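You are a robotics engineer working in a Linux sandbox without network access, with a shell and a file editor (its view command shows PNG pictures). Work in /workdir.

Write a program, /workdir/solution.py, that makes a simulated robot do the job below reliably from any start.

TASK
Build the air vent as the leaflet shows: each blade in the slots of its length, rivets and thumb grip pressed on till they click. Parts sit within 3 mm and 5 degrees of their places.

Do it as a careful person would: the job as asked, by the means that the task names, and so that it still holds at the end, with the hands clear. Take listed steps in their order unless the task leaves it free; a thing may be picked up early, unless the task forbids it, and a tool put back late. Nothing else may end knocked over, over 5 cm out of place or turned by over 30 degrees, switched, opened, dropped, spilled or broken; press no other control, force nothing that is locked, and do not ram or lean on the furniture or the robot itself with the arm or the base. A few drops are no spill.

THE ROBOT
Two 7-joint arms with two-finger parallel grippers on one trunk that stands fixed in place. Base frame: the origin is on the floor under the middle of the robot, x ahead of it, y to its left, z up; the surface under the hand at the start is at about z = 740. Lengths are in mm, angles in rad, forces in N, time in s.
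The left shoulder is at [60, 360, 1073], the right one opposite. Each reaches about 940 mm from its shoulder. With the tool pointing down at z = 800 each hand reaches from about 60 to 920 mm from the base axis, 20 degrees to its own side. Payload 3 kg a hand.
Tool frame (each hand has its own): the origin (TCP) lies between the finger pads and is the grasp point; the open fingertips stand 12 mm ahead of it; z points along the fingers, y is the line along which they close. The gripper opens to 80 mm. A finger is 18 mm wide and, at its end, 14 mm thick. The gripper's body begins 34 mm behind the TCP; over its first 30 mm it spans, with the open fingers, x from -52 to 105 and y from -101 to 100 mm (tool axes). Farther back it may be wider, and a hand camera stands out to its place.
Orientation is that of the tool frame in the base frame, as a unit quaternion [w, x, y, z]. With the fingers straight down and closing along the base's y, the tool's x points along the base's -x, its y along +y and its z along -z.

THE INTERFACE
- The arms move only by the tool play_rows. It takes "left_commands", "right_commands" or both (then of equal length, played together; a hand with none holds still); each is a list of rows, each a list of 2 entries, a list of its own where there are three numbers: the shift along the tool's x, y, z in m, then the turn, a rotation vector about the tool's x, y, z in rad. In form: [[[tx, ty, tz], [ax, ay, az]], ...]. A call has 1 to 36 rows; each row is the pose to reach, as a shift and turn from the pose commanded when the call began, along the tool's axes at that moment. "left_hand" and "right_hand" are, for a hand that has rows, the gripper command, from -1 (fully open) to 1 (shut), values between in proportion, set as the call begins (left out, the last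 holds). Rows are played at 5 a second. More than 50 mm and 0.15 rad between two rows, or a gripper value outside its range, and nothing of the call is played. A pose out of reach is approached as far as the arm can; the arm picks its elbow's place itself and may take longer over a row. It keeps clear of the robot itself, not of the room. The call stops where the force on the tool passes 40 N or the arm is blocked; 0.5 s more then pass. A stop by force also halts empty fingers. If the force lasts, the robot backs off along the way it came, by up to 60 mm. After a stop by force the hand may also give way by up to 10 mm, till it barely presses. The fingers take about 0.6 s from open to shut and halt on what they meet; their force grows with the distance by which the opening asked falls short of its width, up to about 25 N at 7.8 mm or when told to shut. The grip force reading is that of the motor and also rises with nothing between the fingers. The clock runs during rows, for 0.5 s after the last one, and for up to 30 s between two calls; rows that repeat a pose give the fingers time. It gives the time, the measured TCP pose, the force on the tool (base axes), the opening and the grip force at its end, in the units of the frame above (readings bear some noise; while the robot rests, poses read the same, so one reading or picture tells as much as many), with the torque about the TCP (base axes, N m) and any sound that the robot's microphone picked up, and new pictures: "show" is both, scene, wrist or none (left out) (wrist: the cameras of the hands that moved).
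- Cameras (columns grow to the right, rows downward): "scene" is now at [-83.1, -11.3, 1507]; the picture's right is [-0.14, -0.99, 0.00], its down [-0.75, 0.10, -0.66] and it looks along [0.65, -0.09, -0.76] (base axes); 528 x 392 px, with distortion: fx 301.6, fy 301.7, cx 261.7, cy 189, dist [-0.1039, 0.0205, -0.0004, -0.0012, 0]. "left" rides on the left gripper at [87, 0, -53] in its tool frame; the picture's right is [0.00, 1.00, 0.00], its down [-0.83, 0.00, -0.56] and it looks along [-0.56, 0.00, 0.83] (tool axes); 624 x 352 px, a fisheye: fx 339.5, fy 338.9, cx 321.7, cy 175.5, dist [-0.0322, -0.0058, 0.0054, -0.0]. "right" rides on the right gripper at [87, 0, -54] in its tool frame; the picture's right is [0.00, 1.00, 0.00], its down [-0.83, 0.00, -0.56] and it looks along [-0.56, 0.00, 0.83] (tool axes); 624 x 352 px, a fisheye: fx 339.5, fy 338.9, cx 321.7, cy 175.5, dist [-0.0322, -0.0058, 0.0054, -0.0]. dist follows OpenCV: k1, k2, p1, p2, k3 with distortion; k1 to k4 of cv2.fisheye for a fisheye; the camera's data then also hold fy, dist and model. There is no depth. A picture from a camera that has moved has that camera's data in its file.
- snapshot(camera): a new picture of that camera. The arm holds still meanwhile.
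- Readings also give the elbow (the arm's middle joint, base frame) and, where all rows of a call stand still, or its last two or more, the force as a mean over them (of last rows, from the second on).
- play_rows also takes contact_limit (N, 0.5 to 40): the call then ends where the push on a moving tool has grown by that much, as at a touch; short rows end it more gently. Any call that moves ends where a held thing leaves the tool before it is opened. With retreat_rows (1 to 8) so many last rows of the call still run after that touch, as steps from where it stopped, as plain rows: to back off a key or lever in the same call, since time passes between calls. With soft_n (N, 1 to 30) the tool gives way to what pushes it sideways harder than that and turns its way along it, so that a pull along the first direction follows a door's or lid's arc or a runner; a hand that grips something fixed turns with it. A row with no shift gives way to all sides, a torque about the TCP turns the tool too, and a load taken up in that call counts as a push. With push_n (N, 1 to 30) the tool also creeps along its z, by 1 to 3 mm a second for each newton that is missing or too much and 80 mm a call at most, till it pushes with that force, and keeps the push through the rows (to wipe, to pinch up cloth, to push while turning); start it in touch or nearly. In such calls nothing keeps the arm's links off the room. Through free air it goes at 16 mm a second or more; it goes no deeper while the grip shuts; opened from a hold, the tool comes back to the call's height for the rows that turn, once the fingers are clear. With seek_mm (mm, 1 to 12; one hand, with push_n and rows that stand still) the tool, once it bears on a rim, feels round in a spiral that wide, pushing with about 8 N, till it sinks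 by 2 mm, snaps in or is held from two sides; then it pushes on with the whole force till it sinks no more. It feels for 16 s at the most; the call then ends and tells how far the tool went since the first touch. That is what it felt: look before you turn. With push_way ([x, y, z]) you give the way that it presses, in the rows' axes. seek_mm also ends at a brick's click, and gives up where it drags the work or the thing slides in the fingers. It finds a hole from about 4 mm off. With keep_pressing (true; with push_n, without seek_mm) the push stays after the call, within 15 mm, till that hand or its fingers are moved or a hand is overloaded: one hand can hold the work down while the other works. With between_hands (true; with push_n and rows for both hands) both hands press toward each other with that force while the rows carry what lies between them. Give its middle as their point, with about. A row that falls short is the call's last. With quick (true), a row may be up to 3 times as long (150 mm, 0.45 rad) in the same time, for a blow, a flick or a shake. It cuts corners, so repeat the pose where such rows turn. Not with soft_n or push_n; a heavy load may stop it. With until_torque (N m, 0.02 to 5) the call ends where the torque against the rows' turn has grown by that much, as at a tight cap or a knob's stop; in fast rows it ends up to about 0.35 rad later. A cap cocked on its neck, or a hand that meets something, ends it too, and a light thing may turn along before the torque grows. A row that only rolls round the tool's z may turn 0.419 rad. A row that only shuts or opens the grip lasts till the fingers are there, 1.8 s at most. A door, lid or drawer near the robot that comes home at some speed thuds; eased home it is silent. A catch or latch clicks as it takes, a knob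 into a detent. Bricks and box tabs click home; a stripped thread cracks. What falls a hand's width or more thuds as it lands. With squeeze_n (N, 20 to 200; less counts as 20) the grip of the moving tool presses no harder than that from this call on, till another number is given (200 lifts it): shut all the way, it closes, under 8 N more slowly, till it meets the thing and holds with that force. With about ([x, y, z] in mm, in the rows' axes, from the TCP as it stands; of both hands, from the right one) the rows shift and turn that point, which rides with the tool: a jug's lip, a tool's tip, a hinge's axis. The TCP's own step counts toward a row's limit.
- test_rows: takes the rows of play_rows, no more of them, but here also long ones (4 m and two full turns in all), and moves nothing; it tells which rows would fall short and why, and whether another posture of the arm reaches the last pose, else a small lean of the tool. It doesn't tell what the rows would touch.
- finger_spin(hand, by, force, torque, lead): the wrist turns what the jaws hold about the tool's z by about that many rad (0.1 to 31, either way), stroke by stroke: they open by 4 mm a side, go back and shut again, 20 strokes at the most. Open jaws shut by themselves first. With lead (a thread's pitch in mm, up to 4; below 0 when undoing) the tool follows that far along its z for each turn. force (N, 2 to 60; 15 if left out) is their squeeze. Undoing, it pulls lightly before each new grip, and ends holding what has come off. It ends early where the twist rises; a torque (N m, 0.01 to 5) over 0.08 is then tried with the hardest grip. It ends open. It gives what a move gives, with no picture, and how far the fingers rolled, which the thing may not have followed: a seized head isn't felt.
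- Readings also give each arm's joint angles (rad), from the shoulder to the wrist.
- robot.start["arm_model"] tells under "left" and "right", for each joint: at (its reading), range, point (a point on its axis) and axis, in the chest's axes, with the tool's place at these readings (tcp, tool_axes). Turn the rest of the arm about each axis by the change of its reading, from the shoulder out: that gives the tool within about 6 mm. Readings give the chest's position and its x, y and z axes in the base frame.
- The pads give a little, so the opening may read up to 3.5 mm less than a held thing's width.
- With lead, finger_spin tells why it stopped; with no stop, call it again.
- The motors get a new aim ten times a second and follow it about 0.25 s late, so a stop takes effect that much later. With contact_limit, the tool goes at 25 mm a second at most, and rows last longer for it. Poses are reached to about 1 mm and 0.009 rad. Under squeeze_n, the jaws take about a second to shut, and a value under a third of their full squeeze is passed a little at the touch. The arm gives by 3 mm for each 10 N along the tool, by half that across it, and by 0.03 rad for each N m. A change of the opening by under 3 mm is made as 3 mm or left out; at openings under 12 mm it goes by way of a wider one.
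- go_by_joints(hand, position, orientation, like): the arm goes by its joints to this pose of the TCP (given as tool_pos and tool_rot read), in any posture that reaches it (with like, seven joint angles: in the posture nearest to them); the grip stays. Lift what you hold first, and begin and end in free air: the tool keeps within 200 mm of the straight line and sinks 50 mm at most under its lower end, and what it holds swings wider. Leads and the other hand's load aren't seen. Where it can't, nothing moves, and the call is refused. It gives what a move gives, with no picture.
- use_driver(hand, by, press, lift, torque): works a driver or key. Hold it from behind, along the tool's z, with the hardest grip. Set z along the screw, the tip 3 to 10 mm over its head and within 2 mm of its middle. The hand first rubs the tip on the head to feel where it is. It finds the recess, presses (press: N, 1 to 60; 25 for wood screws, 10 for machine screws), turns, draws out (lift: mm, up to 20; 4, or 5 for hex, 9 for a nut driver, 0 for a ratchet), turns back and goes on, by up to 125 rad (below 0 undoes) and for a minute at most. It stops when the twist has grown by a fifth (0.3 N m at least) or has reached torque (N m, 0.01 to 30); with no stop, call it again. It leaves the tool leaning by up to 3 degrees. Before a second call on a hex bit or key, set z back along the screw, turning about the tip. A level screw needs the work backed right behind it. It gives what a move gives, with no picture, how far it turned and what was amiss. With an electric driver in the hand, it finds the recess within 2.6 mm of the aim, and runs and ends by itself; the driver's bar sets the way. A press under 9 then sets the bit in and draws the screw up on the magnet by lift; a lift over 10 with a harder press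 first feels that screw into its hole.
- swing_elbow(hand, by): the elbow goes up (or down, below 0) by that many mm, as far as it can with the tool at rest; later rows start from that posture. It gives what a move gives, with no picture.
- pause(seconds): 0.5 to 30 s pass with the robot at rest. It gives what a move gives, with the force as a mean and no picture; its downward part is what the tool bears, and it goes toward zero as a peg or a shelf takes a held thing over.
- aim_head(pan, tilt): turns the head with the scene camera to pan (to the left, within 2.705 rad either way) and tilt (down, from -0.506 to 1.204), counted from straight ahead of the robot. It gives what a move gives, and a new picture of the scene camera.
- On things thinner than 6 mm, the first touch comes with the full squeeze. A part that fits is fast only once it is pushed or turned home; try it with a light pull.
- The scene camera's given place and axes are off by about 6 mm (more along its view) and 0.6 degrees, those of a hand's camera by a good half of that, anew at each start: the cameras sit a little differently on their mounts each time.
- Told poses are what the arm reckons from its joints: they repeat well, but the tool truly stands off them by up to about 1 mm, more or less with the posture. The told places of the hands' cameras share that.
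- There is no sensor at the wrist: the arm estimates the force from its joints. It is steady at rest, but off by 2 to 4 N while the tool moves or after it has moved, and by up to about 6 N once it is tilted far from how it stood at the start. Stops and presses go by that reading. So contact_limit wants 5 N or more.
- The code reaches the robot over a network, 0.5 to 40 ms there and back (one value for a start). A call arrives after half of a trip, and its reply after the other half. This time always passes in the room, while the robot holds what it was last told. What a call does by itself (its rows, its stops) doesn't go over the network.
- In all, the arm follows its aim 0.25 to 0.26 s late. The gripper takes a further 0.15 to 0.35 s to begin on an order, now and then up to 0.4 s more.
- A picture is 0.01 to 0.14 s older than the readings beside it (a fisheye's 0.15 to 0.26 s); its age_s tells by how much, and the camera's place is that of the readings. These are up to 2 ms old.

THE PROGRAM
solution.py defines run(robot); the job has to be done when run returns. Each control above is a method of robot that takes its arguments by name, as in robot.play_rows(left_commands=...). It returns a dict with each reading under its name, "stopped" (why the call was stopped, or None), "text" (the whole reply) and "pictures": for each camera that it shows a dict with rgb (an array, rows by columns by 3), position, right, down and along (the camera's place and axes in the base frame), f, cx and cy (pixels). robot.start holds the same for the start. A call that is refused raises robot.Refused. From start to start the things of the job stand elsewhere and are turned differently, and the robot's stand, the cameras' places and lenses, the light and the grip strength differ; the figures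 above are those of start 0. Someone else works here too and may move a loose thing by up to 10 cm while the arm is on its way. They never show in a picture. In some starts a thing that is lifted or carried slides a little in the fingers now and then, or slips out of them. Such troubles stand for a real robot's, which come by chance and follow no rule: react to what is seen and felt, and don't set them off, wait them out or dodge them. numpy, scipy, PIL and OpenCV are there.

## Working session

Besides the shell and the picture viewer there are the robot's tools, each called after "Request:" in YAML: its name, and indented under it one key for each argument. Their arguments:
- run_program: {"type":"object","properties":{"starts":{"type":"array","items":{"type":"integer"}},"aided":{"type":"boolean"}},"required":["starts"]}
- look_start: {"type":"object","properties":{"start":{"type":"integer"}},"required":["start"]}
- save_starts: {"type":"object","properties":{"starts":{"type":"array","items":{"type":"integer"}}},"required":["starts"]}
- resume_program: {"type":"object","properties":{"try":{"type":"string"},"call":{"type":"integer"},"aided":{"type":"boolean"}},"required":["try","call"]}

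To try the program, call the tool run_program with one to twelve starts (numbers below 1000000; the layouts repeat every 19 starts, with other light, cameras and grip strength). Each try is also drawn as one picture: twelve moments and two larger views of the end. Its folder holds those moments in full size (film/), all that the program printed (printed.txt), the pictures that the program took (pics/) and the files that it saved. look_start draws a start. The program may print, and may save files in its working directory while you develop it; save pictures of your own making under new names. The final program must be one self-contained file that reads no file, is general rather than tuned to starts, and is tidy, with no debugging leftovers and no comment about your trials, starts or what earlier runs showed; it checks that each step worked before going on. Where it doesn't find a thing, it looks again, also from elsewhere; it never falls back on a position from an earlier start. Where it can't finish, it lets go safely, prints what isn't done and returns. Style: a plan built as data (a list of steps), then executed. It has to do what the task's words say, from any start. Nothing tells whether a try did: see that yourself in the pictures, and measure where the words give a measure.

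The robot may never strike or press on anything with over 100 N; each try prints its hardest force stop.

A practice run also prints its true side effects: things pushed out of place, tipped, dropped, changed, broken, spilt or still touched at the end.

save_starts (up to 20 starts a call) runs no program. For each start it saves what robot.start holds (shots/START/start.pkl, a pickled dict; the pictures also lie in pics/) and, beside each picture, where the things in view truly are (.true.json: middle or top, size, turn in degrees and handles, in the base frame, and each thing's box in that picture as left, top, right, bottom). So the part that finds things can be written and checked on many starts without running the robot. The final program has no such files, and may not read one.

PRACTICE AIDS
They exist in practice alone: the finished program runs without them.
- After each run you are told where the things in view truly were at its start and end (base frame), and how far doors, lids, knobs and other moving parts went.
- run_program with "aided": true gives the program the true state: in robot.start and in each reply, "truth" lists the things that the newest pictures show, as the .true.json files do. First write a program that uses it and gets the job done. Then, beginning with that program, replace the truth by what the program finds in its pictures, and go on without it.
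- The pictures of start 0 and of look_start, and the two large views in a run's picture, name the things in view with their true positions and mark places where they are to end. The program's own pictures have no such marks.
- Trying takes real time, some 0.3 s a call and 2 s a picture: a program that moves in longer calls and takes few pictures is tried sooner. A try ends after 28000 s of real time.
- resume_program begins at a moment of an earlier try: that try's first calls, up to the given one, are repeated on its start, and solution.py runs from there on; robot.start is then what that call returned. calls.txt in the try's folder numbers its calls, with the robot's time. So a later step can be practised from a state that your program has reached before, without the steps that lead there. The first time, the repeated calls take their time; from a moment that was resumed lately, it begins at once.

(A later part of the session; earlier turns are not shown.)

```bash
cd /workdir && cat dev/src/35_kinds.py dev/src/50_hand.py dev/src/60_bench.py
```

```text
# ---------------------------------------------------------------- the things

@dataclass(eq=False)
class Grasp:
    """A tool pose in a thing's frame, the thing's width there, and how much wider the fingers open for it."""
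    tool: np.ndarray
    width: float
    spare: float
    cost: float = 0.0


@dataclass(eq=False)
class Kind:
    """A sort of thing: x runs along it and z points up once it is built in.

    rests are the ways that it can lie on the table, the usual one first; twins turn it into itself.
    """
    name: str
    colour: str
    blocks: Blocks
    outline: Outline
    rests: list
    grasps: list = field(default_factory=list)
    twins: list = field(default_factory=lambda: [np.eye(4), HALF_TURN])

    @property
    def size(self):
        return float(np.abs(self.blocks.corners()).max())


@dataclass(eq=False)
class Thing:
    """local is its pose on its base: another thing, a hand, or None for the table. sure: it was seen from close by."""
    kind: Kind
    local: np.ndarray
    base: object = None
    sure: bool = False
    clicked: bool = False

    @property
    def pose(self):
        return self.local if self.base is None else self.base.pose @ self.local

    @property
    def blocks(self):
        return self.kind.blocks.at(self.pose)

    def put(self, place, base):
        self.local, self.base = place if base is None else inverse(base.pose) @ place, base


TAPER = 0.2
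SLOT_ROWS = (60, 40, 20, 0, -20, -40, -60)
RACK_ROWS = (-78, -52, -26, 0, 26, 52, 78)
ON_SIDE, UPSIDE_DOWN, HALF_TURN = turn(X, np.pi / 2), turn(X, np.pi), turn(Z, np.pi)
TILTS = (0, -0.2, 0.2, -0.42, 0.42)
STEEP_TILTS = (*TILTS, -0.62, 0.62, -0.8, 0.8)


def resting(height, tip=np.eye(4)):
    return shift(z=TABLE + height) @ tip


def oblong(x, y):
    return np.array([(x, -y), (x, y), (-x, y), (-x, -y)], float)


def mirrored(half):
    """A closed profile from its right half, listed from the bottom up."""
    return np.array([*half, *((-x, y) for x, y in reversed(half))], float)


def column(radius, low, high):
    across, wide = radius * np.cos(np.pi / 8), radius * np.sin(np.pi / 8)
    slab = Blocks.of(((-across, -wide, low), (across, wide, high)))
    return Blocks.join([slab.at(turn(Z, k * np.pi / 4)) for k in range(4)])


def pinches(faces, width, bite, spare, offsets=(0,), tilts=TILTS, cost=0.0):
    """Grasps that reach bite deep past a face (a pose with z out of it and y across it); the first offset is best."""
    return [Grasp(face @ tool_pose((offset, 0, 4 + 8.4 * np.cos(tilt) + 5.5 * abs(np.sin(tilt)) - bite), 0, tilt),
                  width, spare, cost + abs(offset - offsets[0]) / 50 + 2 * abs(tilt))
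            for face in faces for offset in offsets for tilt in tilts]


def both_ways(face):
    return [face, face @ HALF_TURN]


def blade_length(row):
    return round(161 + 2 * TAPER * row)


def on_side_bar(side, y, z=0.0):
    """A pose on the middle line of one of the frame's two slotted bars, with x along the bar."""
    return flat(side * (81 + TAPER * y), y, z, np.arctan2(1, side * TAPER))


def frame_kind():
    def trapezium(x, y):
        return mirrored([(x - TAPER * y, -y), (x + TAPER * y, y)])

    slots = [(x + TAPER * row, row + y) for row in SLOT_ROWS[::-1]
             for x, y in ((71.54, -2.3), (81.1, -2.3), (81.1, 2.3), (72.46, 2.3))]
    opening = mirrored([(72 - 76 * TAPER, -76), *slots, (72 + 76 * TAPER, 76)])[::-1]
    outline = Outline.join([Outline.rim(opening, 0, bright=True, trim=1.5, step=2.5),
                            Outline.rim(trapezium(90.2, 83.1), 0, bright=True, trim=3, step=3),
                            Outline.rim(trapezium(96.3, 89.4), -12.2, bright=True, trim=3, step=3),
                            *(Outline.hole(*on_side_bar(s, y)[:2, 3], 0, 2.87) for s in (-1, 1) for y in (-74, 74))])
    bar = Blocks.of(((-83, -8.8, -14), (83, 8.8, 0)), ((-88, -15, -14), (88, 15, -12.3)))
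    ends = Blocks.of(((-105, 76, -14), (105, 83, 0)), ((-73, -83, -14), (73, -76, 0)))
    pins = [Blocks.of(((-2, -2, 0), (2, 2, 6))).at(on_side_bar(s, y)) for s in (-1, 1) for y in (-30, 30)]
    blocks = Blocks.join([bar.at(on_side_bar(-1, 0)), bar.at(on_side_bar(1, 0)), ends, *pins])
    grasps = [*pinches([*both_ways(shift(y=79.5)), *both_ways(shift(y=-79.5))], 7, 8, 8, tilts=(0,)),
              *pinches([*both_ways(on_side_bar(-1, 10)), *both_ways(on_side_bar(1, 10))], 17.8, 8, 8, tilts=(0,))]
    return Kind('frame', 'pale', blocks, outline, [resting(14)], grasps, [np.eye(4)])


def blade_kind(row):
    silver = row == 0
    end = blade_length(row) / 2
    body = end - 11
    nub = [(17.5, 10), (17.5, 13), (13.5, 13), (13.5, 10)] if silver else []
    profile = mirrored([(body - 1.2, -10), (body, -8.8), (body, -5.5), (end, -5.5), (end, 1.5), (body, 1.5), (body, 8.8),
                        (body - 1.2, 10), *nub])
    boxes = [((-body, -2, -10), (body, 2, 10)), ((-end, -2, -5.5), (end, 2, 1.5))]
    boxes += [((s * 13.5, -2, 10), (s * 17.5, 2, 13)) for s in (-1, 1) if silver]
    grasps = [*pinches([shift(z=10)], 4, 7.3, 8, (min(68 - end, 0), 20, 35 - end, end - 35)),
              *pinches(both_ways(ON_SIDE @ shift(z=2)), 20, 3.2, 10, (-42, 42), (0, -0.2), cost=1)]
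    outline = Outline.prism(profile, -2, 2, step=1.5).at(ON_SIDE)
    across = np.abs(outline.along[:, 1]) > 0.5
    outline = Outline.join([outline.only(across), outline.only(~across).bevelled(0.6)])
    return Kind(f'{"silver" if silver else "black"} {blade_length(row)} mm blade', 'pale' if silver else 'black',
                Blocks.of(*boxes), outline, [resting(2, ON_SIDE), resting(10)], grasps)


def rail_kind():
    holes = [Outline.hole(x, 0, up * 4.5, 3.0, up) for x in (-75.5, -30.6, 30.6, 75.5) for up in (-1, 1)]
    grasps = [*pinches([shift(z=4.5)], 16, 4.3, 10, (0, -25, 25, -50, 50)),
              *pinches([ON_SIDE @ shift(z=8)], 9, 8, 10, (-45, 45), (0, -0.2), cost=1)]
    return Kind('keeper rail', 'pale', Blocks.of(((-83, -8, -4.5), (83, 8, 4.5))),
                Outline.join([Outline.prism(oblong(83, 8), -4.5, 4.5), *holes]), [resting(4.5), resting(8, ON_SIDE)],
                grasps, [np.eye(4), HALF_TURN, UPSIDE_DOWN, UPSIDE_DOWN @ HALF_TURN])


def rivet_kind():
    profile = [(0, -19), (1.3, -19), (2.7, -16.6), (2.7, -5), (6.5, -5), (6.5, 3.4), (5.1, 5), (0, 5)]
    grasps = [*pinches([shift(z=5)], 13, 7.8, 8),
              *pinches(both_ways(shift(z=-15.3) @ turn(Y, np.pi / 2) @ shift(z=2.7)), 5.4, 7.5, 12, tilts=(0,)),
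              *pinches([shift(z=-15.3) @ turn(Y, np.pi / 2) @ shift(z=2.7) @ HALF_TURN], 5.4, 7.5, 12, (-2,), (-0.3, 0.3)),
              *pinches(both_ways(turn(Y, np.pi / 2) @ shift(z=6.5)), 13, 11.3, 10, tilts=STEEP_TILTS, cost=0.5),
              *pinches(both_ways(shift(z=-7) @ ON_SIDE @ shift(z=6.5)), 24, 11.3, 10, tilts=STEEP_TILTS, cost=1),
              *pinches([shift(z=-7) @ ON_SIDE @ shift(z=6.5)], 24, 11.3, 10, (-5, 5), (0,), cost=1.5),
              *pinches([UPSIDE_DOWN @ shift(z=19)], 5.4, 11, 10, tilts=(0,))]
    return Kind('rivet', 'pale', Blocks.join([column(6.5, -5, 5), column(2.7, -18, -5)]), Outline.lathe(profile),
                [resting(6.5, ON_SIDE), resting(5, UPSIDE_DOWN)], grasps, [turn(Z, k * np.pi / 12) for k in range(24)])


def grip_kind():
    profile = mirrored([(2.2, -1), (2.2, -7), (3.2, -8), (6.5, -8), (6.5, 6.8)])
    sides = Outline.prism(profile, -13, 13, step=1).at(turn(Z, np.pi / 2) @ ON_SIDE)
    outline = Outline.join([sides.only(sides.points[:, 2] < 6.7), Outline.bevel(13, 6.5, 8, 1.2)])
    blocks = Blocks.of(((-13, -6.5, -1), (13, 6.5, 6.8)), ((-11.8, -5.3, 6.8), (11.8, 5.3, 8)),
                       *(((-13, s * 2.4, -8), (13, s * 6.5, -1)) for s in (-1, 1)))
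    across = turn(Z, np.pi / 2)
    grasps = [*pinches([shift(z=8)], 13, 7.3, 8),
              *pinches(both_ways(ON_SIDE @ shift(z=6.5) @ across), 26, 10, 12, tilts=STEEP_TILTS),
              *pinches(both_ways(ON_SIDE @ shift(z=6.5)), 16, 10, 10, tilts=STEEP_TILTS, cost=0.5),
              *pinches([UPSIDE_DOWN @ shift(z=8) @ across], 26, 10, 12, tilts=(0,)),
              *pinches(both_ways(turn(Y, np.pi / 2) @ shift(z=13)), 13, 10, 10, tilts=(0,), cost=1)]
    rests = [resting(6.5, ON_SIDE), resting(8), resting(8, UPSIDE_DOWN), resting(13, turn(Y, np.pi / 2))]
    return Kind('thumb grip', 'red', blocks, outline, rests, grasps)


def rack_kind():
    combs = [((s * 39, -88, 8), (s * 51, 88, 16)) for s in (-1, 1)]
    return Kind('blade rack', 'wood', Blocks.of(((-60, -93, 0), (60, 93, 8)), *combs),
                Outline.prism(oblong(60, 93), 0, 8), [resting(0)])


def stand_kind():
    return Kind('rivet stand', 'wood', Blocks.of(((-72, -20, 0), (72, 20, 20))), Outline.prism(oblong(72, 20), 0, 20),
                [resting(0)])


def leaflet_kind():
    lean = turn(Y, -np.pi / 3)
    sheet = Outline.rim(oblong(149.7, 208.2) + (149.7, 0), 0, bright=True, step=5, trim=5).at(lean)
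    blocks = Blocks.join([Blocks.of(((0, -210, -8), (302, 210, 0))).at(lean),
                          Blocks.of(((0, -212, -9), (185, 212, -2)))])
    return Kind('leaflet', 'pale', blocks, sheet, [resting(8.8)])


FRAME, RAIL, RIVET, GRIP = frame_kind(), rail_kind(), rivet_kind(), grip_kind()
RACK, STAND, LEAFLET = rack_kind(), stand_kind(), leaflet_kind()
BLADES = {row: blade_kind(row) for row in SLOT_ROWS}


# ---------------------------------------------------------------- the hands

STILL = [[0.0, 0.0, 0.0], [0.0, 0.0, 0.0]]
WIDE_OPEN = 80.0
GIVE = 0.4


class Hand:
    """One arm with its gripper and camera. aim is the pose last asked for; load and grasp tell what it holds."""

    def __init__(self, robot, side):
        start = robot.start
        self.robot, self.side = robot, side
        self.arm = Arm(start['arm_model'][side], pose(start['chest position'], np.array(start['chest axes']).T))
        self.load = self.grasp = None
        self.clicked = False
        self.bound_for, self.setbacks = None, []
        self.note(start)
        self.aim = self.pose
        self.told_mount = inverse(self.pose) @ self.told_camera(start['pictures'][side])
        self.mount = Guess(self.told_mount, (3, 3, 3, 0.005, 0.005, 0.005))

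    @staticmethod
    def told_camera(picture):
        return pose(picture['position'], squared_up(np.array([picture[way] for way in ('right', 'down', 'along')]).T))

    def note(self, reply):
        w, x, y, z = reply[f'{self.side}_tool_rot']
        self.pose = pose(reply[f'{self.side}_tool_pos'], Rotation.from_quat([x, y, z, w]).as_matrix())
        self.joints = np.array(reply[f'{self.side}_joint angles'])
        self.opening = reply[f'{self.side}_width']
        self.force = np.array(reply[f'{self.side}_ft_force'])
        self.stopped = reply['stopped']
        self.clicked |= any(sound in (reply.get('heard') or '') for sound in ('snap', 'click'))

    def grips(self, width):
        """Whether the shut fingers stand as they do on a thing of that width."""
        return max(1.0, width - 4) < self.opening < width + 1.5

    def strain(self, joints):
        """A cost for postures that are far from the easy one, or like those in which something went wrong."""
        return (0.03 * np.abs(joints - EASY_POSTURE).sum(axis=1) + np.maximum(np.abs(joints[:, 4]) - 1.5, 0)
                + sum(1.5 * (np.abs(joints - setback).max(axis=1) < 0.3) for setback in self.setbacks))

    def blocks(self):
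        """The hand with what it holds, in the tool's frame."""
        blocks = hand_blocks(self.opening)
        return Blocks.join([blocks, self.load.kind.blocks.at(self.load.local)]) if self.load else blocks

    def links(self):
        links = self.arm.links(self.joints[None])
        return Blocks(links.poses[0], links.halves, links.radii)

    def body(self):
        """The whole arm as it stands."""
        return Blocks.join([self.blocks().at(self.pose), self.links()])

    def play(self, poses, **options):
        """Goes through the poses; tells whether it got to the end."""
        for first in range(0, len(poses), 36):
            batch = poses[first:first + 36]
            steps = [step_between(self.aim, goal) for goal in batch]
            rows = [[(step[:3] / 1000).tolist(), step[3:].tolist()] for step in steps]
            self.note(self.robot.play_rows(**{f'{self.side}_commands': rows}, **options))
            distance, angle = apart(self.pose, batch[-1])
            if self.stopped or distance > 14 or angle > 0.1:
                on_line = "row's line" in (self.stopped or '')
                self.aim = nearest_on(self.aim, batch[-1], self.pose) if on_line else self.pose
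                return False
            self.aim = batch[-1]
        return True

    def move(self, goal, speed=40):
        if not self.play(between(self.aim, goal, speed / 5, 0.06)):
            raise Trouble(f'the {self.side} hand was stopped: {self.stopped or "out of reach"}')

    def feel(self, goal, speed=4.0, limit=6):
        """Creeps toward the goal; tells whether it met something on the way."""
        return not self.play(between(self.aim, goal, speed / 5, speed / 500), contact_limit=limit)

    def creep(self, goal, speed=10.0):
        """Goes to the goal gently, where nothing should be in the way; a touch counts once it is felt twice."""
        if self.feel(goal, speed) and self.feel(goal, min(speed, 5), 8):
            raise Trouble(f'the {self.side} hand met something unforeseen')

    def push(self, force, rows=1, **options):
        """Pushes straight down with that force."""
        self.note(self.robot.play_rows(**{f'{self.side}_commands': [STILL] * rows}, push_n=force,
                                       push_way=(-self.pose[2, :3]).tolist(), **options))
        self.aim = self.pose

    def press(self):
        """Pushes down, harder each time, till something clicks, and eases off."""
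        for force in (16, 24, 30):
            if not self.clicked:
                self.push(force, rows=8)
                self.aim = lifted(self.pose, -GIVE * max(self.force[2], 0))
        self.swing(self.pose, self.joints)

    def fingers(self, opening):
        command = float(np.clip(1 - 2 * opening / WIDE_OPEN, -1, 1))
        self.note(self.robot.play_rows(**{f'{self.side}_commands': [STILL], f'{self.side}_hand': command}))
        if self.stopped:
            self.aim = self.pose

    def wait(self, seconds):
        self.note(self.robot.pause(seconds=seconds))

    def swing(self, goal, joints):
        """Goes to the goal by a straight way of the joints, in pieces that the arm takes."""
        tools = self.arm.chain(np.linspace(self.joints, joints, int(np.abs(joints - self.joints).max() / 0.06) + 2))[0]
        places = tools[:, :3, 3]
        if (self.load and np.abs(joints - self.joints).max() > 2.2 or bulge(places) > 150
                or places[:, 2].min() < places[[0, -1], 2].min() - 35):
            halfway = (self.joints + joints) / 2
            self.swing(self.arm.chain(halfway[None])[0][0], halfway)
            return self.swing(goal, joints)
        x, y, z, w = Rotation.from_matrix(goal[:3, :3]).as_quat().tolist()
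        try:
            self.note(self.robot.go_by_joints(hand=self.side, position=goal[:3, 3].tolist(), orientation=[w, x, y, z],
                                              like=joints.tolist()))
            self.aim = self.pose if self.stopped else goal
            arrived = not self.stopped
        except self.robot.Refused:
            stops = [self.aim, *tools[1:-1], goal]
            arrived = self.play([step for a, b in itertools.pairwise(stops) for step in between(a, b, 25, 0.12)])
        if not arrived:
            raise Trouble(f'the {self.side} hand was stopped: {self.stopped or "out of reach"}')

    def look(self, others):
        """A view from where the hand stands, once it is at rest; others are the blocks of the other arm."""
        self.wait(0.8)
        picture = self.robot.snapshot(camera=self.side)['pictures'][self.side]
        tool = self.told_camera(picture) @ inverse(self.told_mount)
        return View(picture, tool, self.mount, Blocks.join([finger_blocks(self.opening).grown(0.7).at(tool), *others]))


# ---------------------------------------------------------------- the bench

TRAVEL_GAP = 14.0
HOVER = 45.0


def walls(back, left):
    return Blocks.of(((-200, -1500, TABLE - 60), (1500, 1500, TABLE)), ((back, -1500, TABLE), (back + 99, 1500, 1900)),
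                     ((150, left, TABLE), (1500, left + 99, 1900)))


class Bench:
    """What is known of the table and the things on it, and the arms' ways among them."""

    def __init__(self, robot):
        self.hands = [Hand(robot, side) for side in ('left', 'right')]
        self.room = walls(1500, 1500)
        self.ends = (np.array([160, -1100]), np.array([1300, 900]))
        self.clutter = []
        self.things = []

    def other(self, hand):
        return self.hands[1 - self.hands.index(hand)]

    @property
    def free_hands(self):
        return [hand for hand in self.hands if not hand.load]

    def all(self, kind):
        return [thing for thing in self.things if thing.kind is kind]

    @property
    def frame(self):
        return self.all(FRAME)[0]

    def family(self, thing):
        """The thing and what rides on it."""
        return [thing, *(child for child in self.things if child.base is thing)]

    def lying(self, leave=()):
        """The blocks of everything on the table."""
        return [*self.clutter, *(thing.blocks.grown(4 if thing.kind is LEAFLET else 0) for thing in self.things
                                 if thing not in leave and thing.base not in self.hands)]

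    def obstacles(self, leave=()):
        return Blocks.join([self.room, *self.lying(leave)])

    def gaps(self, hand, joints, tools, more=()):
        """How clear the arm is of the things, the other arm and more blocks in these postures."""
        moving = Blocks.join([hand.blocks().at(tools), hand.arm.links(joints)])
        return moving.gap(Blocks.join([self.obstacles(), self.other(hand).body().grown(3), *more]))

    def way_is_clear(self, hand, start, end):
        """Whether the straight way of the joints is clear; near its ends it may be as close to things as they are."""
        shares = np.linspace(0, 1, int(np.abs(end - start).max() / 0.03) + 3)
        joints = start + shares[:, None] * (end - start)
        tools = hand.arm.chain(joints)[0]
        if bulge(tools[:, :3, 3]) > 200:
            return False
        gaps = self.gaps(hand, joints, tools)
        needed = np.minimum(gaps[0] - 1 + 40 * shares, gaps[-1] - 1 + 40 * (1 - shares))
        return bool(gaps[-1] > 2 and np.all(gaps >= np.minimum(TRAVEL_GAP, needed)))

    def route(self, hand, goal, joints):
        """Stops (pose, joints) on a clear way to the goal."""
        if self.way_is_clear(hand, hand.joints, joints):
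            return [(goal, joints)]
        if self.gaps(hand, joints[None], goal[None])[0] < 2:
            return None
        inward = [np.r_[unit(hand.arm.shoulder[:2] - end[:2, 3]), 0] for end in (hand.pose, goal)]
        stops = np.array([*(lifted(pose(way * back) @ end, up) for end, way in zip((hand.pose, goal), inward)
                            for up, back in ((35, 0), (20, 90), (100, 60), (200, 130), (300, 0))),
                          *(tool_pose((x, y * hand.arm.shoulder[1], z), 0)
                            for x, y, z in ((450, 0.5, 880), (480, 0.7, 1020), (520, 0.2, 980))), self.parking(hand)])
        postures, room = hand.arm.solve(stops)
        nearby, reached = hand.arm.follow(stops[:10], np.repeat([hand.joints, joints], 5, axis=0), rounds=12)
        nodes = [(hand.pose, hand.joints), *zip(stops[room > 0], postures[room > 0]),
                 *zip(stops[:10][reached], nearby[reached]), (goal, joints)]
        queue, visited = [(0.0, (0,))], set()
        while queue:
            length, path = heapq.heappop(queue)
            last = path[-1]
            if last in visited or len(path) > 1 and not self.way_is_clear(hand, nodes[path[-2]][1], nodes[last][1]):
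                continue
            if last == len(nodes) - 1:
                return [nodes[k] for k in path[1:]]
            visited.add(last)
            for k, (_, posture) in enumerate(nodes):
                heapq.heappush(queue, (length + 0.2 + np.linalg.norm((posture - nodes[last][1])[:6]), (*path, k)))
        return None

    def travel(self, hand, goal, joints=None, patient=True):
        """Takes the hand to the goal; if patient, the other arm first gets out of the way where it has to."""
        if joints is None:
            (joints,), (room,) = hand.arm.solve([goal])
            if room < 0:
                raise Trouble(f'a pose is out of reach of the {hand.side} arm')
        hand.bound_for = joints
        stops = self.route(hand, goal, joints)
        if stops is None and patient and not self.other(hand).load:
            self.park(self.other(hand), patient=False)
            stops = self.route(hand, goal, joints)
        if stops is None:
            raise Trouble(f'the {hand.side} arm has no clear way')
        for stop in stops:
            hand.swing(*stop)

    @staticmethod
    def parking(hand):
        return tool_pose((430, hand.arm.shoulder[1], 1220), 0)

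    def parked(self, hand):
        return apart(hand.pose, self.parking(hand))[0] < 10

    def park(self, hand, patient=True):
        if not hand.load and not self.parked(hand):
            self.travel(hand, self.parking(hand), patient=patient)

    def approach(self, hand, tool, joints):
        """Takes the hand over the tool pose, with the other arm clear of the way down."""
        above = lifted(tool, HOVER)
        arm = Blocks.join([hand.blocks().at(above), hand.arm.links(joints[None])])
        if min(arm.at(shift(z=-down)).gap(self.other(hand).body()).min() for down in (0, HOVER)) < 25:
            self.park(self.other(hand))
        self.travel(hand, above, joints)
```

```bash
cd /workdir && cat dev/src/80_work.py dev/src/90_plan.py
```

```text
# ---------------------------------------------------------------- building

TRIES = 8
TOLERANCE = 2.0
PROBES = ((0, 0), (0, 0), (1.3, 0), (-1.3, 0), (0, 1.3), (0, -1.3))


@dataclass(eq=False)
class Fitting:
    """Where a part goes: seat is its pose on the part of the fitting on, or else in the frame.

    It begins to enter lead above its seat, and may be let go drop above it.
    """
    name: str
    kind: Kind
    seat: np.ndarray
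    lead: float
    drop: float = 1.0
    clicks: bool = False
    on: object = None

    @property
    def place(self):
        """The seat in the frame."""
        return self.on.place @ self.seat if self.on else self.seat


class Builder:
    """Takes the parts to their seats, one action at a time, by what is seen and felt."""

    def __init__(self, robot):
        self.bench = Bench(robot)
        self.eyes = Eyes(self.bench)
        self.built = {}

    # -- steps of the plan

    def survey(self):
        self.eyes.survey()

    def sort_blades(self):
        self.eyes.sort_blades()

    def make_room(self, fittings):
        """Slides the frame a little if a hand could not get at every seat where it lies."""
        frame = self.bench.frame
        if not frame.sure:
            self.eyes.locate(frame)
        start = frame.pose
        tight = [fitting for fitting in fittings if not any(self.finals(fitting, margin=7).values())]
        if not tight:
            return
        others = Blocks.join(self.bench.lying(self.bench.family(frame)))
        moves = [move for move in itertools.product(spots(42, 14), spots(28, 14), spots(0.4, 0.2))
                 if np.hypot(*move[:2]) < 46]
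        for x, y, yaw in sorted(moves, key=lambda move: np.hypot(*move[:2]) + 80 * abs(move[2])):
            frame.local = goal = shift(x, y) @ start @ turn(Z, yaw)
            if (frame.blocks.gap(others) > 6 and all(any(self.finals(one, margin=10).values()) for one in tight)
                    and all(any(self.finals(one, margin=7).values()) for one in fittings)):
                frame.local = start
                return self.slide(frame, goal)
        frame.local = start

    def build_in(self, fitting):
        """Works on till the part is in its seat."""
        for _ in range(14):
            if fitting in self.built:
                return
            self.advance(fitting)
        if fitting not in self.built:
            raise Trouble(f'the {fitting.name} gets no nearer to its seat')

    def finish(self):
        """Lays down what a hand still holds, and takes the hands clear."""
        for hand in self.bench.hands:
            if hand.load:
                self.put_down(any_resting_place(self.bench, hand))
        for hand in self.bench.hands:
            self.bench.park(hand)

    # -- choosing the next action

    def finals(self, fitting, part=None, margin=5.0):
        """For each hand, the holds by which it could set such a part into the seat."""
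        part = part or Thing(fitting.kind, np.eye(4))
        place = lifted(self.bench.frame.pose @ fitting.place, fitting.drop)
        return {hand: holds(self.bench, hand, part, place, fitting.kind.grasps, LETTING_GO, margin)
                for hand in self.bench.hands}

    def seating(self, hand, fitting):
        """The holds by which the hand can set its load into the seat as it has it now."""
        place = lifted(self.bench.frame.pose @ fitting.place, fitting.drop)
        return holds(self.bench, hand, hand.load, place, [present_grasp(hand)], LETTING_GO, 3.0)

    def part_for(self, fitting):
        bench = self.bench
        parts = [thing for thing in bench.all(fitting.kind) if thing not in self.built.values()]
        if not parts:
            parts = [Thing(fitting.kind, shift(*bench.frame.pose[:2, 3]) @ fitting.kind.rests[0])]
            bench.things += parts
        return min(parts, key=lambda part: (part.base not in bench.hands, not part.sure,
                                            np.linalg.norm(part.pose[:3, 3] - bench.frame.pose[:3, 3])))

    def advance(self, fitting):
        """Does the one thing that brings the part nearer to its seat from where it is now."""
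        bench, part = self.bench, self.part_for(fitting)
        if not bench.frame.sure:
            self.eyes.locate(bench.frame)
        if part.base in bench.hands:
            self.carry_on(part.base, fitting)
        elif part.base is bench.frame:
            self.settle(part, fitting)
        elif part.base and not part.base.sure:
            self.eyes.locate(part.base)
        elif not part.sure:
            self.eyes.locate(part)
        elif hold := best_pick(bench, part, self.finals(fitting, part)):
            self.pick(hold, part)
        elif pull := best_pull(bench, part):
            self.drag(*pull, part)
        else:
            part.sure = False
            raise Trouble(f'there is no way to pick up the {part.kind.name}')

    def carry_on(self, hand, fitting):
        """Sets the hand's load in if it is held rightly for that; else hands it over or lays it down."""
        bench, part = self.bench, hand.load
        if not part.sure:
            return self.put_down(any_resting_place(bench, hand))
        if hold := cheapest(self.seating(hand, fitting)):
            return self.insert(hold, fitting)
        finals = self.finals(fitting, part)
        if meeting := meeting_place(bench, hand, handovers(part.kind, present_grasp(hand), finals[bench.other(hand)])):
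            return self.hand_over(*meeting)
        self.put_down(resting_place(bench, hand, finals) or any_resting_place(bench, hand))

    def recover(self):
        """After a trouble: notes what has left the fingers, and lifts the hands off the things."""
        for hand in self.bench.hands:
            if hand.bound_for is not None:
                hand.setbacks.append(hand.bound_for)
            hand.wait(0.5)
            if hand.load and not hand.grips(hand.grasp.width):
                lost = hand.load
                lost.put(shift(*lost.pose[:2, 3]) @ lost.kind.rests[0], None)
                lost.sure, hand.load = False, None
                print(f'The {lost.kind.name} has left the fingers.')
        for hand in self.bench.hands:
            if hand.blocks().at(hand.pose).gap(self.bench.obstacles()) < TRAVEL_GAP:
                hand.feel(lifted(hand.aim, 35), 15, 12)

    # -- the actions

    def come_down(self, hold, thing):
        """Comes down to a lying thing, after a last look at it."""
        hand, grasp = hold.hand, hold.grasp
        tool = inverse(thing.pose) @ hold.tool
        self.bench.approach(hand, hold.tool, hold.joints)
        if hand.opening < WIDE_OPEN - 5:
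            hand.fingers(WIDE_OPEN)
        if not self.eyes.spot(thing, [self.eyes.look(hand)], [thing.pose], 4):
            for doubtful in (thing, thing.base or thing):
                doubtful.sure = False
            raise Trouble(f'the {thing.kind.name} is not where it was')
        goal = thing.pose @ tool
        hand.fingers(grasp.width + grasp.spare)
        thing.sure = False
        hand.creep(lifted(goal, 17), 14)
        hand.creep(goal, 5)

    def take(self, hold, thing):
        """Shuts the fingers on a lying thing."""
        hand, grasp = hold.hand, hold.grasp
        self.come_down(hold, thing)
        hand.fingers(0)
        if not hand.grips(grasp.width):
            hand.fingers(grasp.width + grasp.spare)
            raise Trouble(f'the fingers did not close on the {thing.kind.name}')
        thing.sure = True

    def drag(self, hold, way, part):
        """Draws a part that cannot be picked up over the table, with the shut fingertips behind it."""
        hand = hold.hand
        self.come_down(hold, part)
        hand.feel(pose(way) @ hand.aim, 10, 8)
        part.put(pose(hand.pose[:3, 3] - hold.tool[:3, 3] - 4 * unit(way)) @ part.pose, None)
        hand.move(pose(-3 * unit(way)) @ hand.aim, 15)
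        hand.move(lifted(hand.aim, HOVER), 25)

    def pick(self, hold, part):
        hand = hold.hand
        self.take(hold, part)
        hand.load, hand.grasp, part.base, part.local = part, hold.grasp, hand, inverse(hold.grasp.tool)
        hand.move(lifted(hand.aim, HOVER), 25)
        self.check_load(hand)

    def slide(self, frame, goal):
        """Moves the frame over the table."""
        options = [hold for hand in self.bench.free_hands
                   for hold in holds(self.bench, hand, frame, frame.pose, frame.kind.grasps)
                   if holds(self.bench, hand, frame, goal, [hold.grasp])]
        if not options:
            raise Trouble('there is no way to take hold of the frame')
        hold = cheapest(options)
        self.bench.park(self.bench.other(hold.hand))
        self.take(hold, frame)
        frame.sure = False
        hold.hand.feel(lifted(goal @ hold.grasp.tool, 0.5), 10, 10)
        frame.local = levelled(hold.hand.pose @ inverse(hold.grasp.tool), goal)
        hold.hand.fingers(hold.grasp.width + hold.grasp.spare)
        hold.hand.move(lifted(hold.hand.aim, HOVER), 25)
        self.eyes.locate(frame)

    @staticmethod
    def check_load(hand):
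        if not hand.grips(hand.grasp.width):
            raise Trouble(f'the {hand.load.kind.name} is no longer held')

    def hand_over(self, giving, taking):
        bench, giver, taker, part = self.bench, giving.hand, taking.hand, giving.hand.load
        bench.travel(giver, giving.tool, giving.joints)
        self.check_load(giver)
        views = [self.eyes.look(taker)] if self.eyes.watcher(giver) else []
        place = self.eyes.gauge_load(giver, views) if views else part.pose
        if not meetings(part.kind, present_grasp(giver), taking.grasp):
            return
        before = place @ taking.tool @ shift(z=-HOVER)
        bench.travel(taker, before, taker.arm.follow(before[None], taking.joints[None])[0][0])
        goal = self.eyes.gauge_load(giver, [*views, self.eyes.look(taker)]) @ taking.tool
        taker.fingers(taking.grasp.width + taking.grasp.spare)
        try:
            taker.creep(goal @ shift(z=-17), 14)
            taker.creep(goal, 5)
            taker.fingers(0)
            if not taker.grips(taking.grasp.width):
                raise Trouble(f'the {taker.side} hand did not close on the {part.kind.name}')
        except Trouble:
            taker.fingers(taking.grasp.width + taking.grasp.spare)
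            taker.move(taker.aim @ shift(z=-HOVER), 20)
            raise
        giver.fingers(giver.grasp.width + giver.grasp.spare)
        taker.load, taker.grasp, part.base, part.local = part, taking.grasp, taker, inverse(taking.grasp.tool)
        giver.load = None
        giver.move(giver.aim @ shift(z=-HOVER), 20)
        taker.wait(0.5)
        self.check_load(taker)

    def put_down(self, hold):
        hand, part = hold.hand, hold.hand.load
        self.bench.approach(hand, hold.tool, hold.joints)
        if not hand.feel(lifted(hold.tool, 12), 10):
            hand.feel(lifted(hold.tool, -3))
        self.check_load(hand)
        hand.move(lifted(hand.pose, 0.7))
        rest = lifted(hold.tool, -CLEARANCE) @ part.local
        self.let_go(hand, None)
        part.local, part.sure = rest, False

    def let_go(self, hand, base):
        """Opens the fingers as far as there is room, moves them off whatever is nearest, and lifts the hand."""
        part, width = hand.load, hand.grasp.width
        others = self.bench.obstacles([part])
        opening = next((width + spare for spare in (8, 6, 4)
                        if finger_blocks(width + spare).at(lifted(hand.pose, 0.5)).gap(others) > 1), width + LETTING_GO)
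        part.put(part.pose, base)
        hand.load = None
        hand.fingers(opening)
        sideways = np.array([shift(y=y) for y in (0, -0.3, 0.3, -0.6, 0.6)])
        fingers = finger_blocks(max(hand.opening, width)).at(lifted(hand.pose @ sideways, 2))
        hand.move(lifted(hand.aim @ sideways[fingers.gap(self.bench.obstacles(), 1.5).argmax()], 0.3))
        hand.move(lifted(hand.aim, HOVER), 25)
        hand.fingers(WIDE_OPEN)

    def insert(self, hold, fitting):
        bench, hand, part = self.bench, hold.hand, hold.hand.load
        anchor = self.built[fitting.on] if fitting.on else bench.frame
        bench.approach(hand, hold.tool, hold.joints)
        self.check_load(hand)
        watcher = self.eyes.watcher(hand)
        goal = None
        for _ in range(4):
            seat = self.eyes.gauge_seat(hand, watcher, anchor) @ fitting.seat
            tools = [seat @ twin @ inverse(part.local) for twin in part.kind.twins]
            before, goal = goal, min(tools, key=lambda tool: apart(tool, hand.pose)[1])
            if not any(apart(option.tool, goal)[1] < 0.1 for option in self.seating(hand, fitting)):
                raise Trouble(f'the {part.kind.name} has shifted too far in the fingers')
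            if before is None:
                hand.creep(lifted(goal, hand.pose[2, 3] - goal[2, 3]))
            hand.creep(lifted(goal, fitting.lead + 5))
            if before is not None and np.dot(apart(before, goal), (1, 60)) < 1.5:
                break
        self.lower(hand, goal, fitting)
        self.let_go(hand, bench.frame)
        part.clicked = fitting.clicks and hand.clicked
        self.settle(part, fitting, [self.eyes.look(one) for one in (hand, watcher) if one])

    def settle(self, part, fitting, views=()):
        """Checks a part that was let go in the frame, and presses it down while it stands proud or has not clicked."""
        for tamps_left in (2, 1, 0):
            views = views or self.eyes.views_of(part.pose[:3, 3], 150 + part.kind.size, 2, pitch=0.1)
            misfit = self.eyes.misfit(part, fitting.place, views)
            if part.clicked or misfit <= TOLERANCE and not (fitting.clicks and tamps_left):
                part.local, self.built[fitting] = fitting.place, part
                for hand in self.bench.hands:
                    hand.setbacks.clear()
                return
            if not tamps_left or misfit == np.inf:
                break
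            self.tamp(part, fitting)
            views = ()
        part.sure = misfit < np.inf
        part.put(part.pose, None)
        raise Trouble(f'the {fitting.name} is not in its seat')

    def lower(self, hand, goal, fitting):
        """Lowers the load into its seat, as far as the fingers let it, and presses it home if it has to click."""
        heights = np.arange(0, fitting.drop + 1, 0.25)
        fingers = finger_blocks(hand.grasp.width + LETTING_GO).at(np.array([lifted(goal, up) for up in heights]))
        lowest = heights[np.argmax(fingers.gap(self.bench.obstacles(), 1) > 0)]
        highest = lowest + (6.5 if fitting.clicks else 1.5)
        hand.clicked = False
        for x, y in PROBES if fitting.clicks else PROBES[:2]:
            if x or y:
                hand.move(lifted(hand.aim, goal[2, 3] + fitting.lead + 2 - hand.aim[2, 3]), 15)
                hand.move(shift(x, y, fitting.lead + 2) @ goal)
            hand.feel(shift(x, y, lowest - 2.5) @ goal, 3)
            if hand.pose[2, 3] - goal[2, 3] <= highest:
                break
        if hand.pose[2, 3] - goal[2, 3] > highest and not fitting.clicks:
            hand.push(8, seek_mm=2.5)
        self.check_load(hand)
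        height = hand.pose[2, 3] - goal[2, 3]
        if height > highest:
            raise Trouble(f'the {fitting.name} met something {height:.0f} mm above its seat')
        if fitting.clicks:
            hand.press()

    def tamp(self, part, fitting):
        """Presses a part down with the shut fingertips."""
        top = shift(z=part.kind.blocks.corners()[..., 2].max())
        touches = pinches([top], 0, 0, 0)
        hold = cheapest([hold for hand in self.bench.free_hands
                         for hold in holds(self.bench, hand, part, part.pose, touches)])
        if not hold:
            raise Trouble(f'there is no way to press on the {fitting.name}')
        hand = hold.hand
        self.bench.approach(hand, hold.tool, hold.joints)
        hand.fingers(0)
        hand.creep(lifted(hold.tool, 8), 14)
        hand.clicked = False
        hand.feel(lifted(hold.tool, -fitting.lead), 3)
        if fitting.clicks:
            hand.press()
        hand.move(lifted(hold.tool, HOVER), 25)
        part.clicked = fitting.clicks and hand.clicked


# ---------------------------------------------------------------- the plan

def leaflet_order():
    """The fittings in the leaflet's order: blades from the longest down, rails, rivets, thumb grip."""
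    blades = {row: Fitting(kind.name, kind, shift(0, row, -2), lead=12) for row, kind in BLADES.items()}
    rails = [Fitting(f'{name} keeper rail', RAIL, on_side_bar(side, 0, 4.5), lead=6, drop=4.75)
             for name, side in (('first', -1), ('second', 1))]
    rivets = [Fitting(f'rivet at the {end} end of the {rail.name}', RIVET, shift(x, 0, 9.5), lead=14, clicks=True, on=rail)
              for rail in rails for end, x in (('wide', 75.5), ('narrow', -75.5))]
    grip = Fitting('thumb grip', GRIP, shift(z=11), lead=7, clicks=True, on=blades[0])
    return [*blades.values(), *rails, *rivets, grip]


FITTINGS = leaflet_order()
PLAN = [('look over the table', Builder.survey, ()),
        ('tell the blades apart', Builder.sort_blades, ()),
        ('give the frame room', Builder.make_room, (FITTINGS,)),
        *((f'put in the {fitting.name}', Builder.build_in, (fitting,)) for fitting in FITTINGS)]


def carry_out(builder, action, arguments):
    """Tries a step till it works; tells whether it did."""
    for attempt in range(TRIES):
        try:
            if attempt:
                builder.recover()
            action(builder, *arguments)
            return True
        except Trouble as trouble:
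            print(f'Trouble: {trouble}.')
    return False


def run(robot):
    builder = Builder(robot)
    for done, (title, action, arguments) in enumerate(PLAN):
        if not carry_out(builder, action, arguments):
            print('Not done:', '; '.join(step[0] for step in PLAN[done:]))
            carry_out(builder, Builder.recover, ())
            break
        print(f'Done: {title}.')
    if not carry_out(builder, Builder.finish, ()):
        print('Not done: take the hands clear')
```

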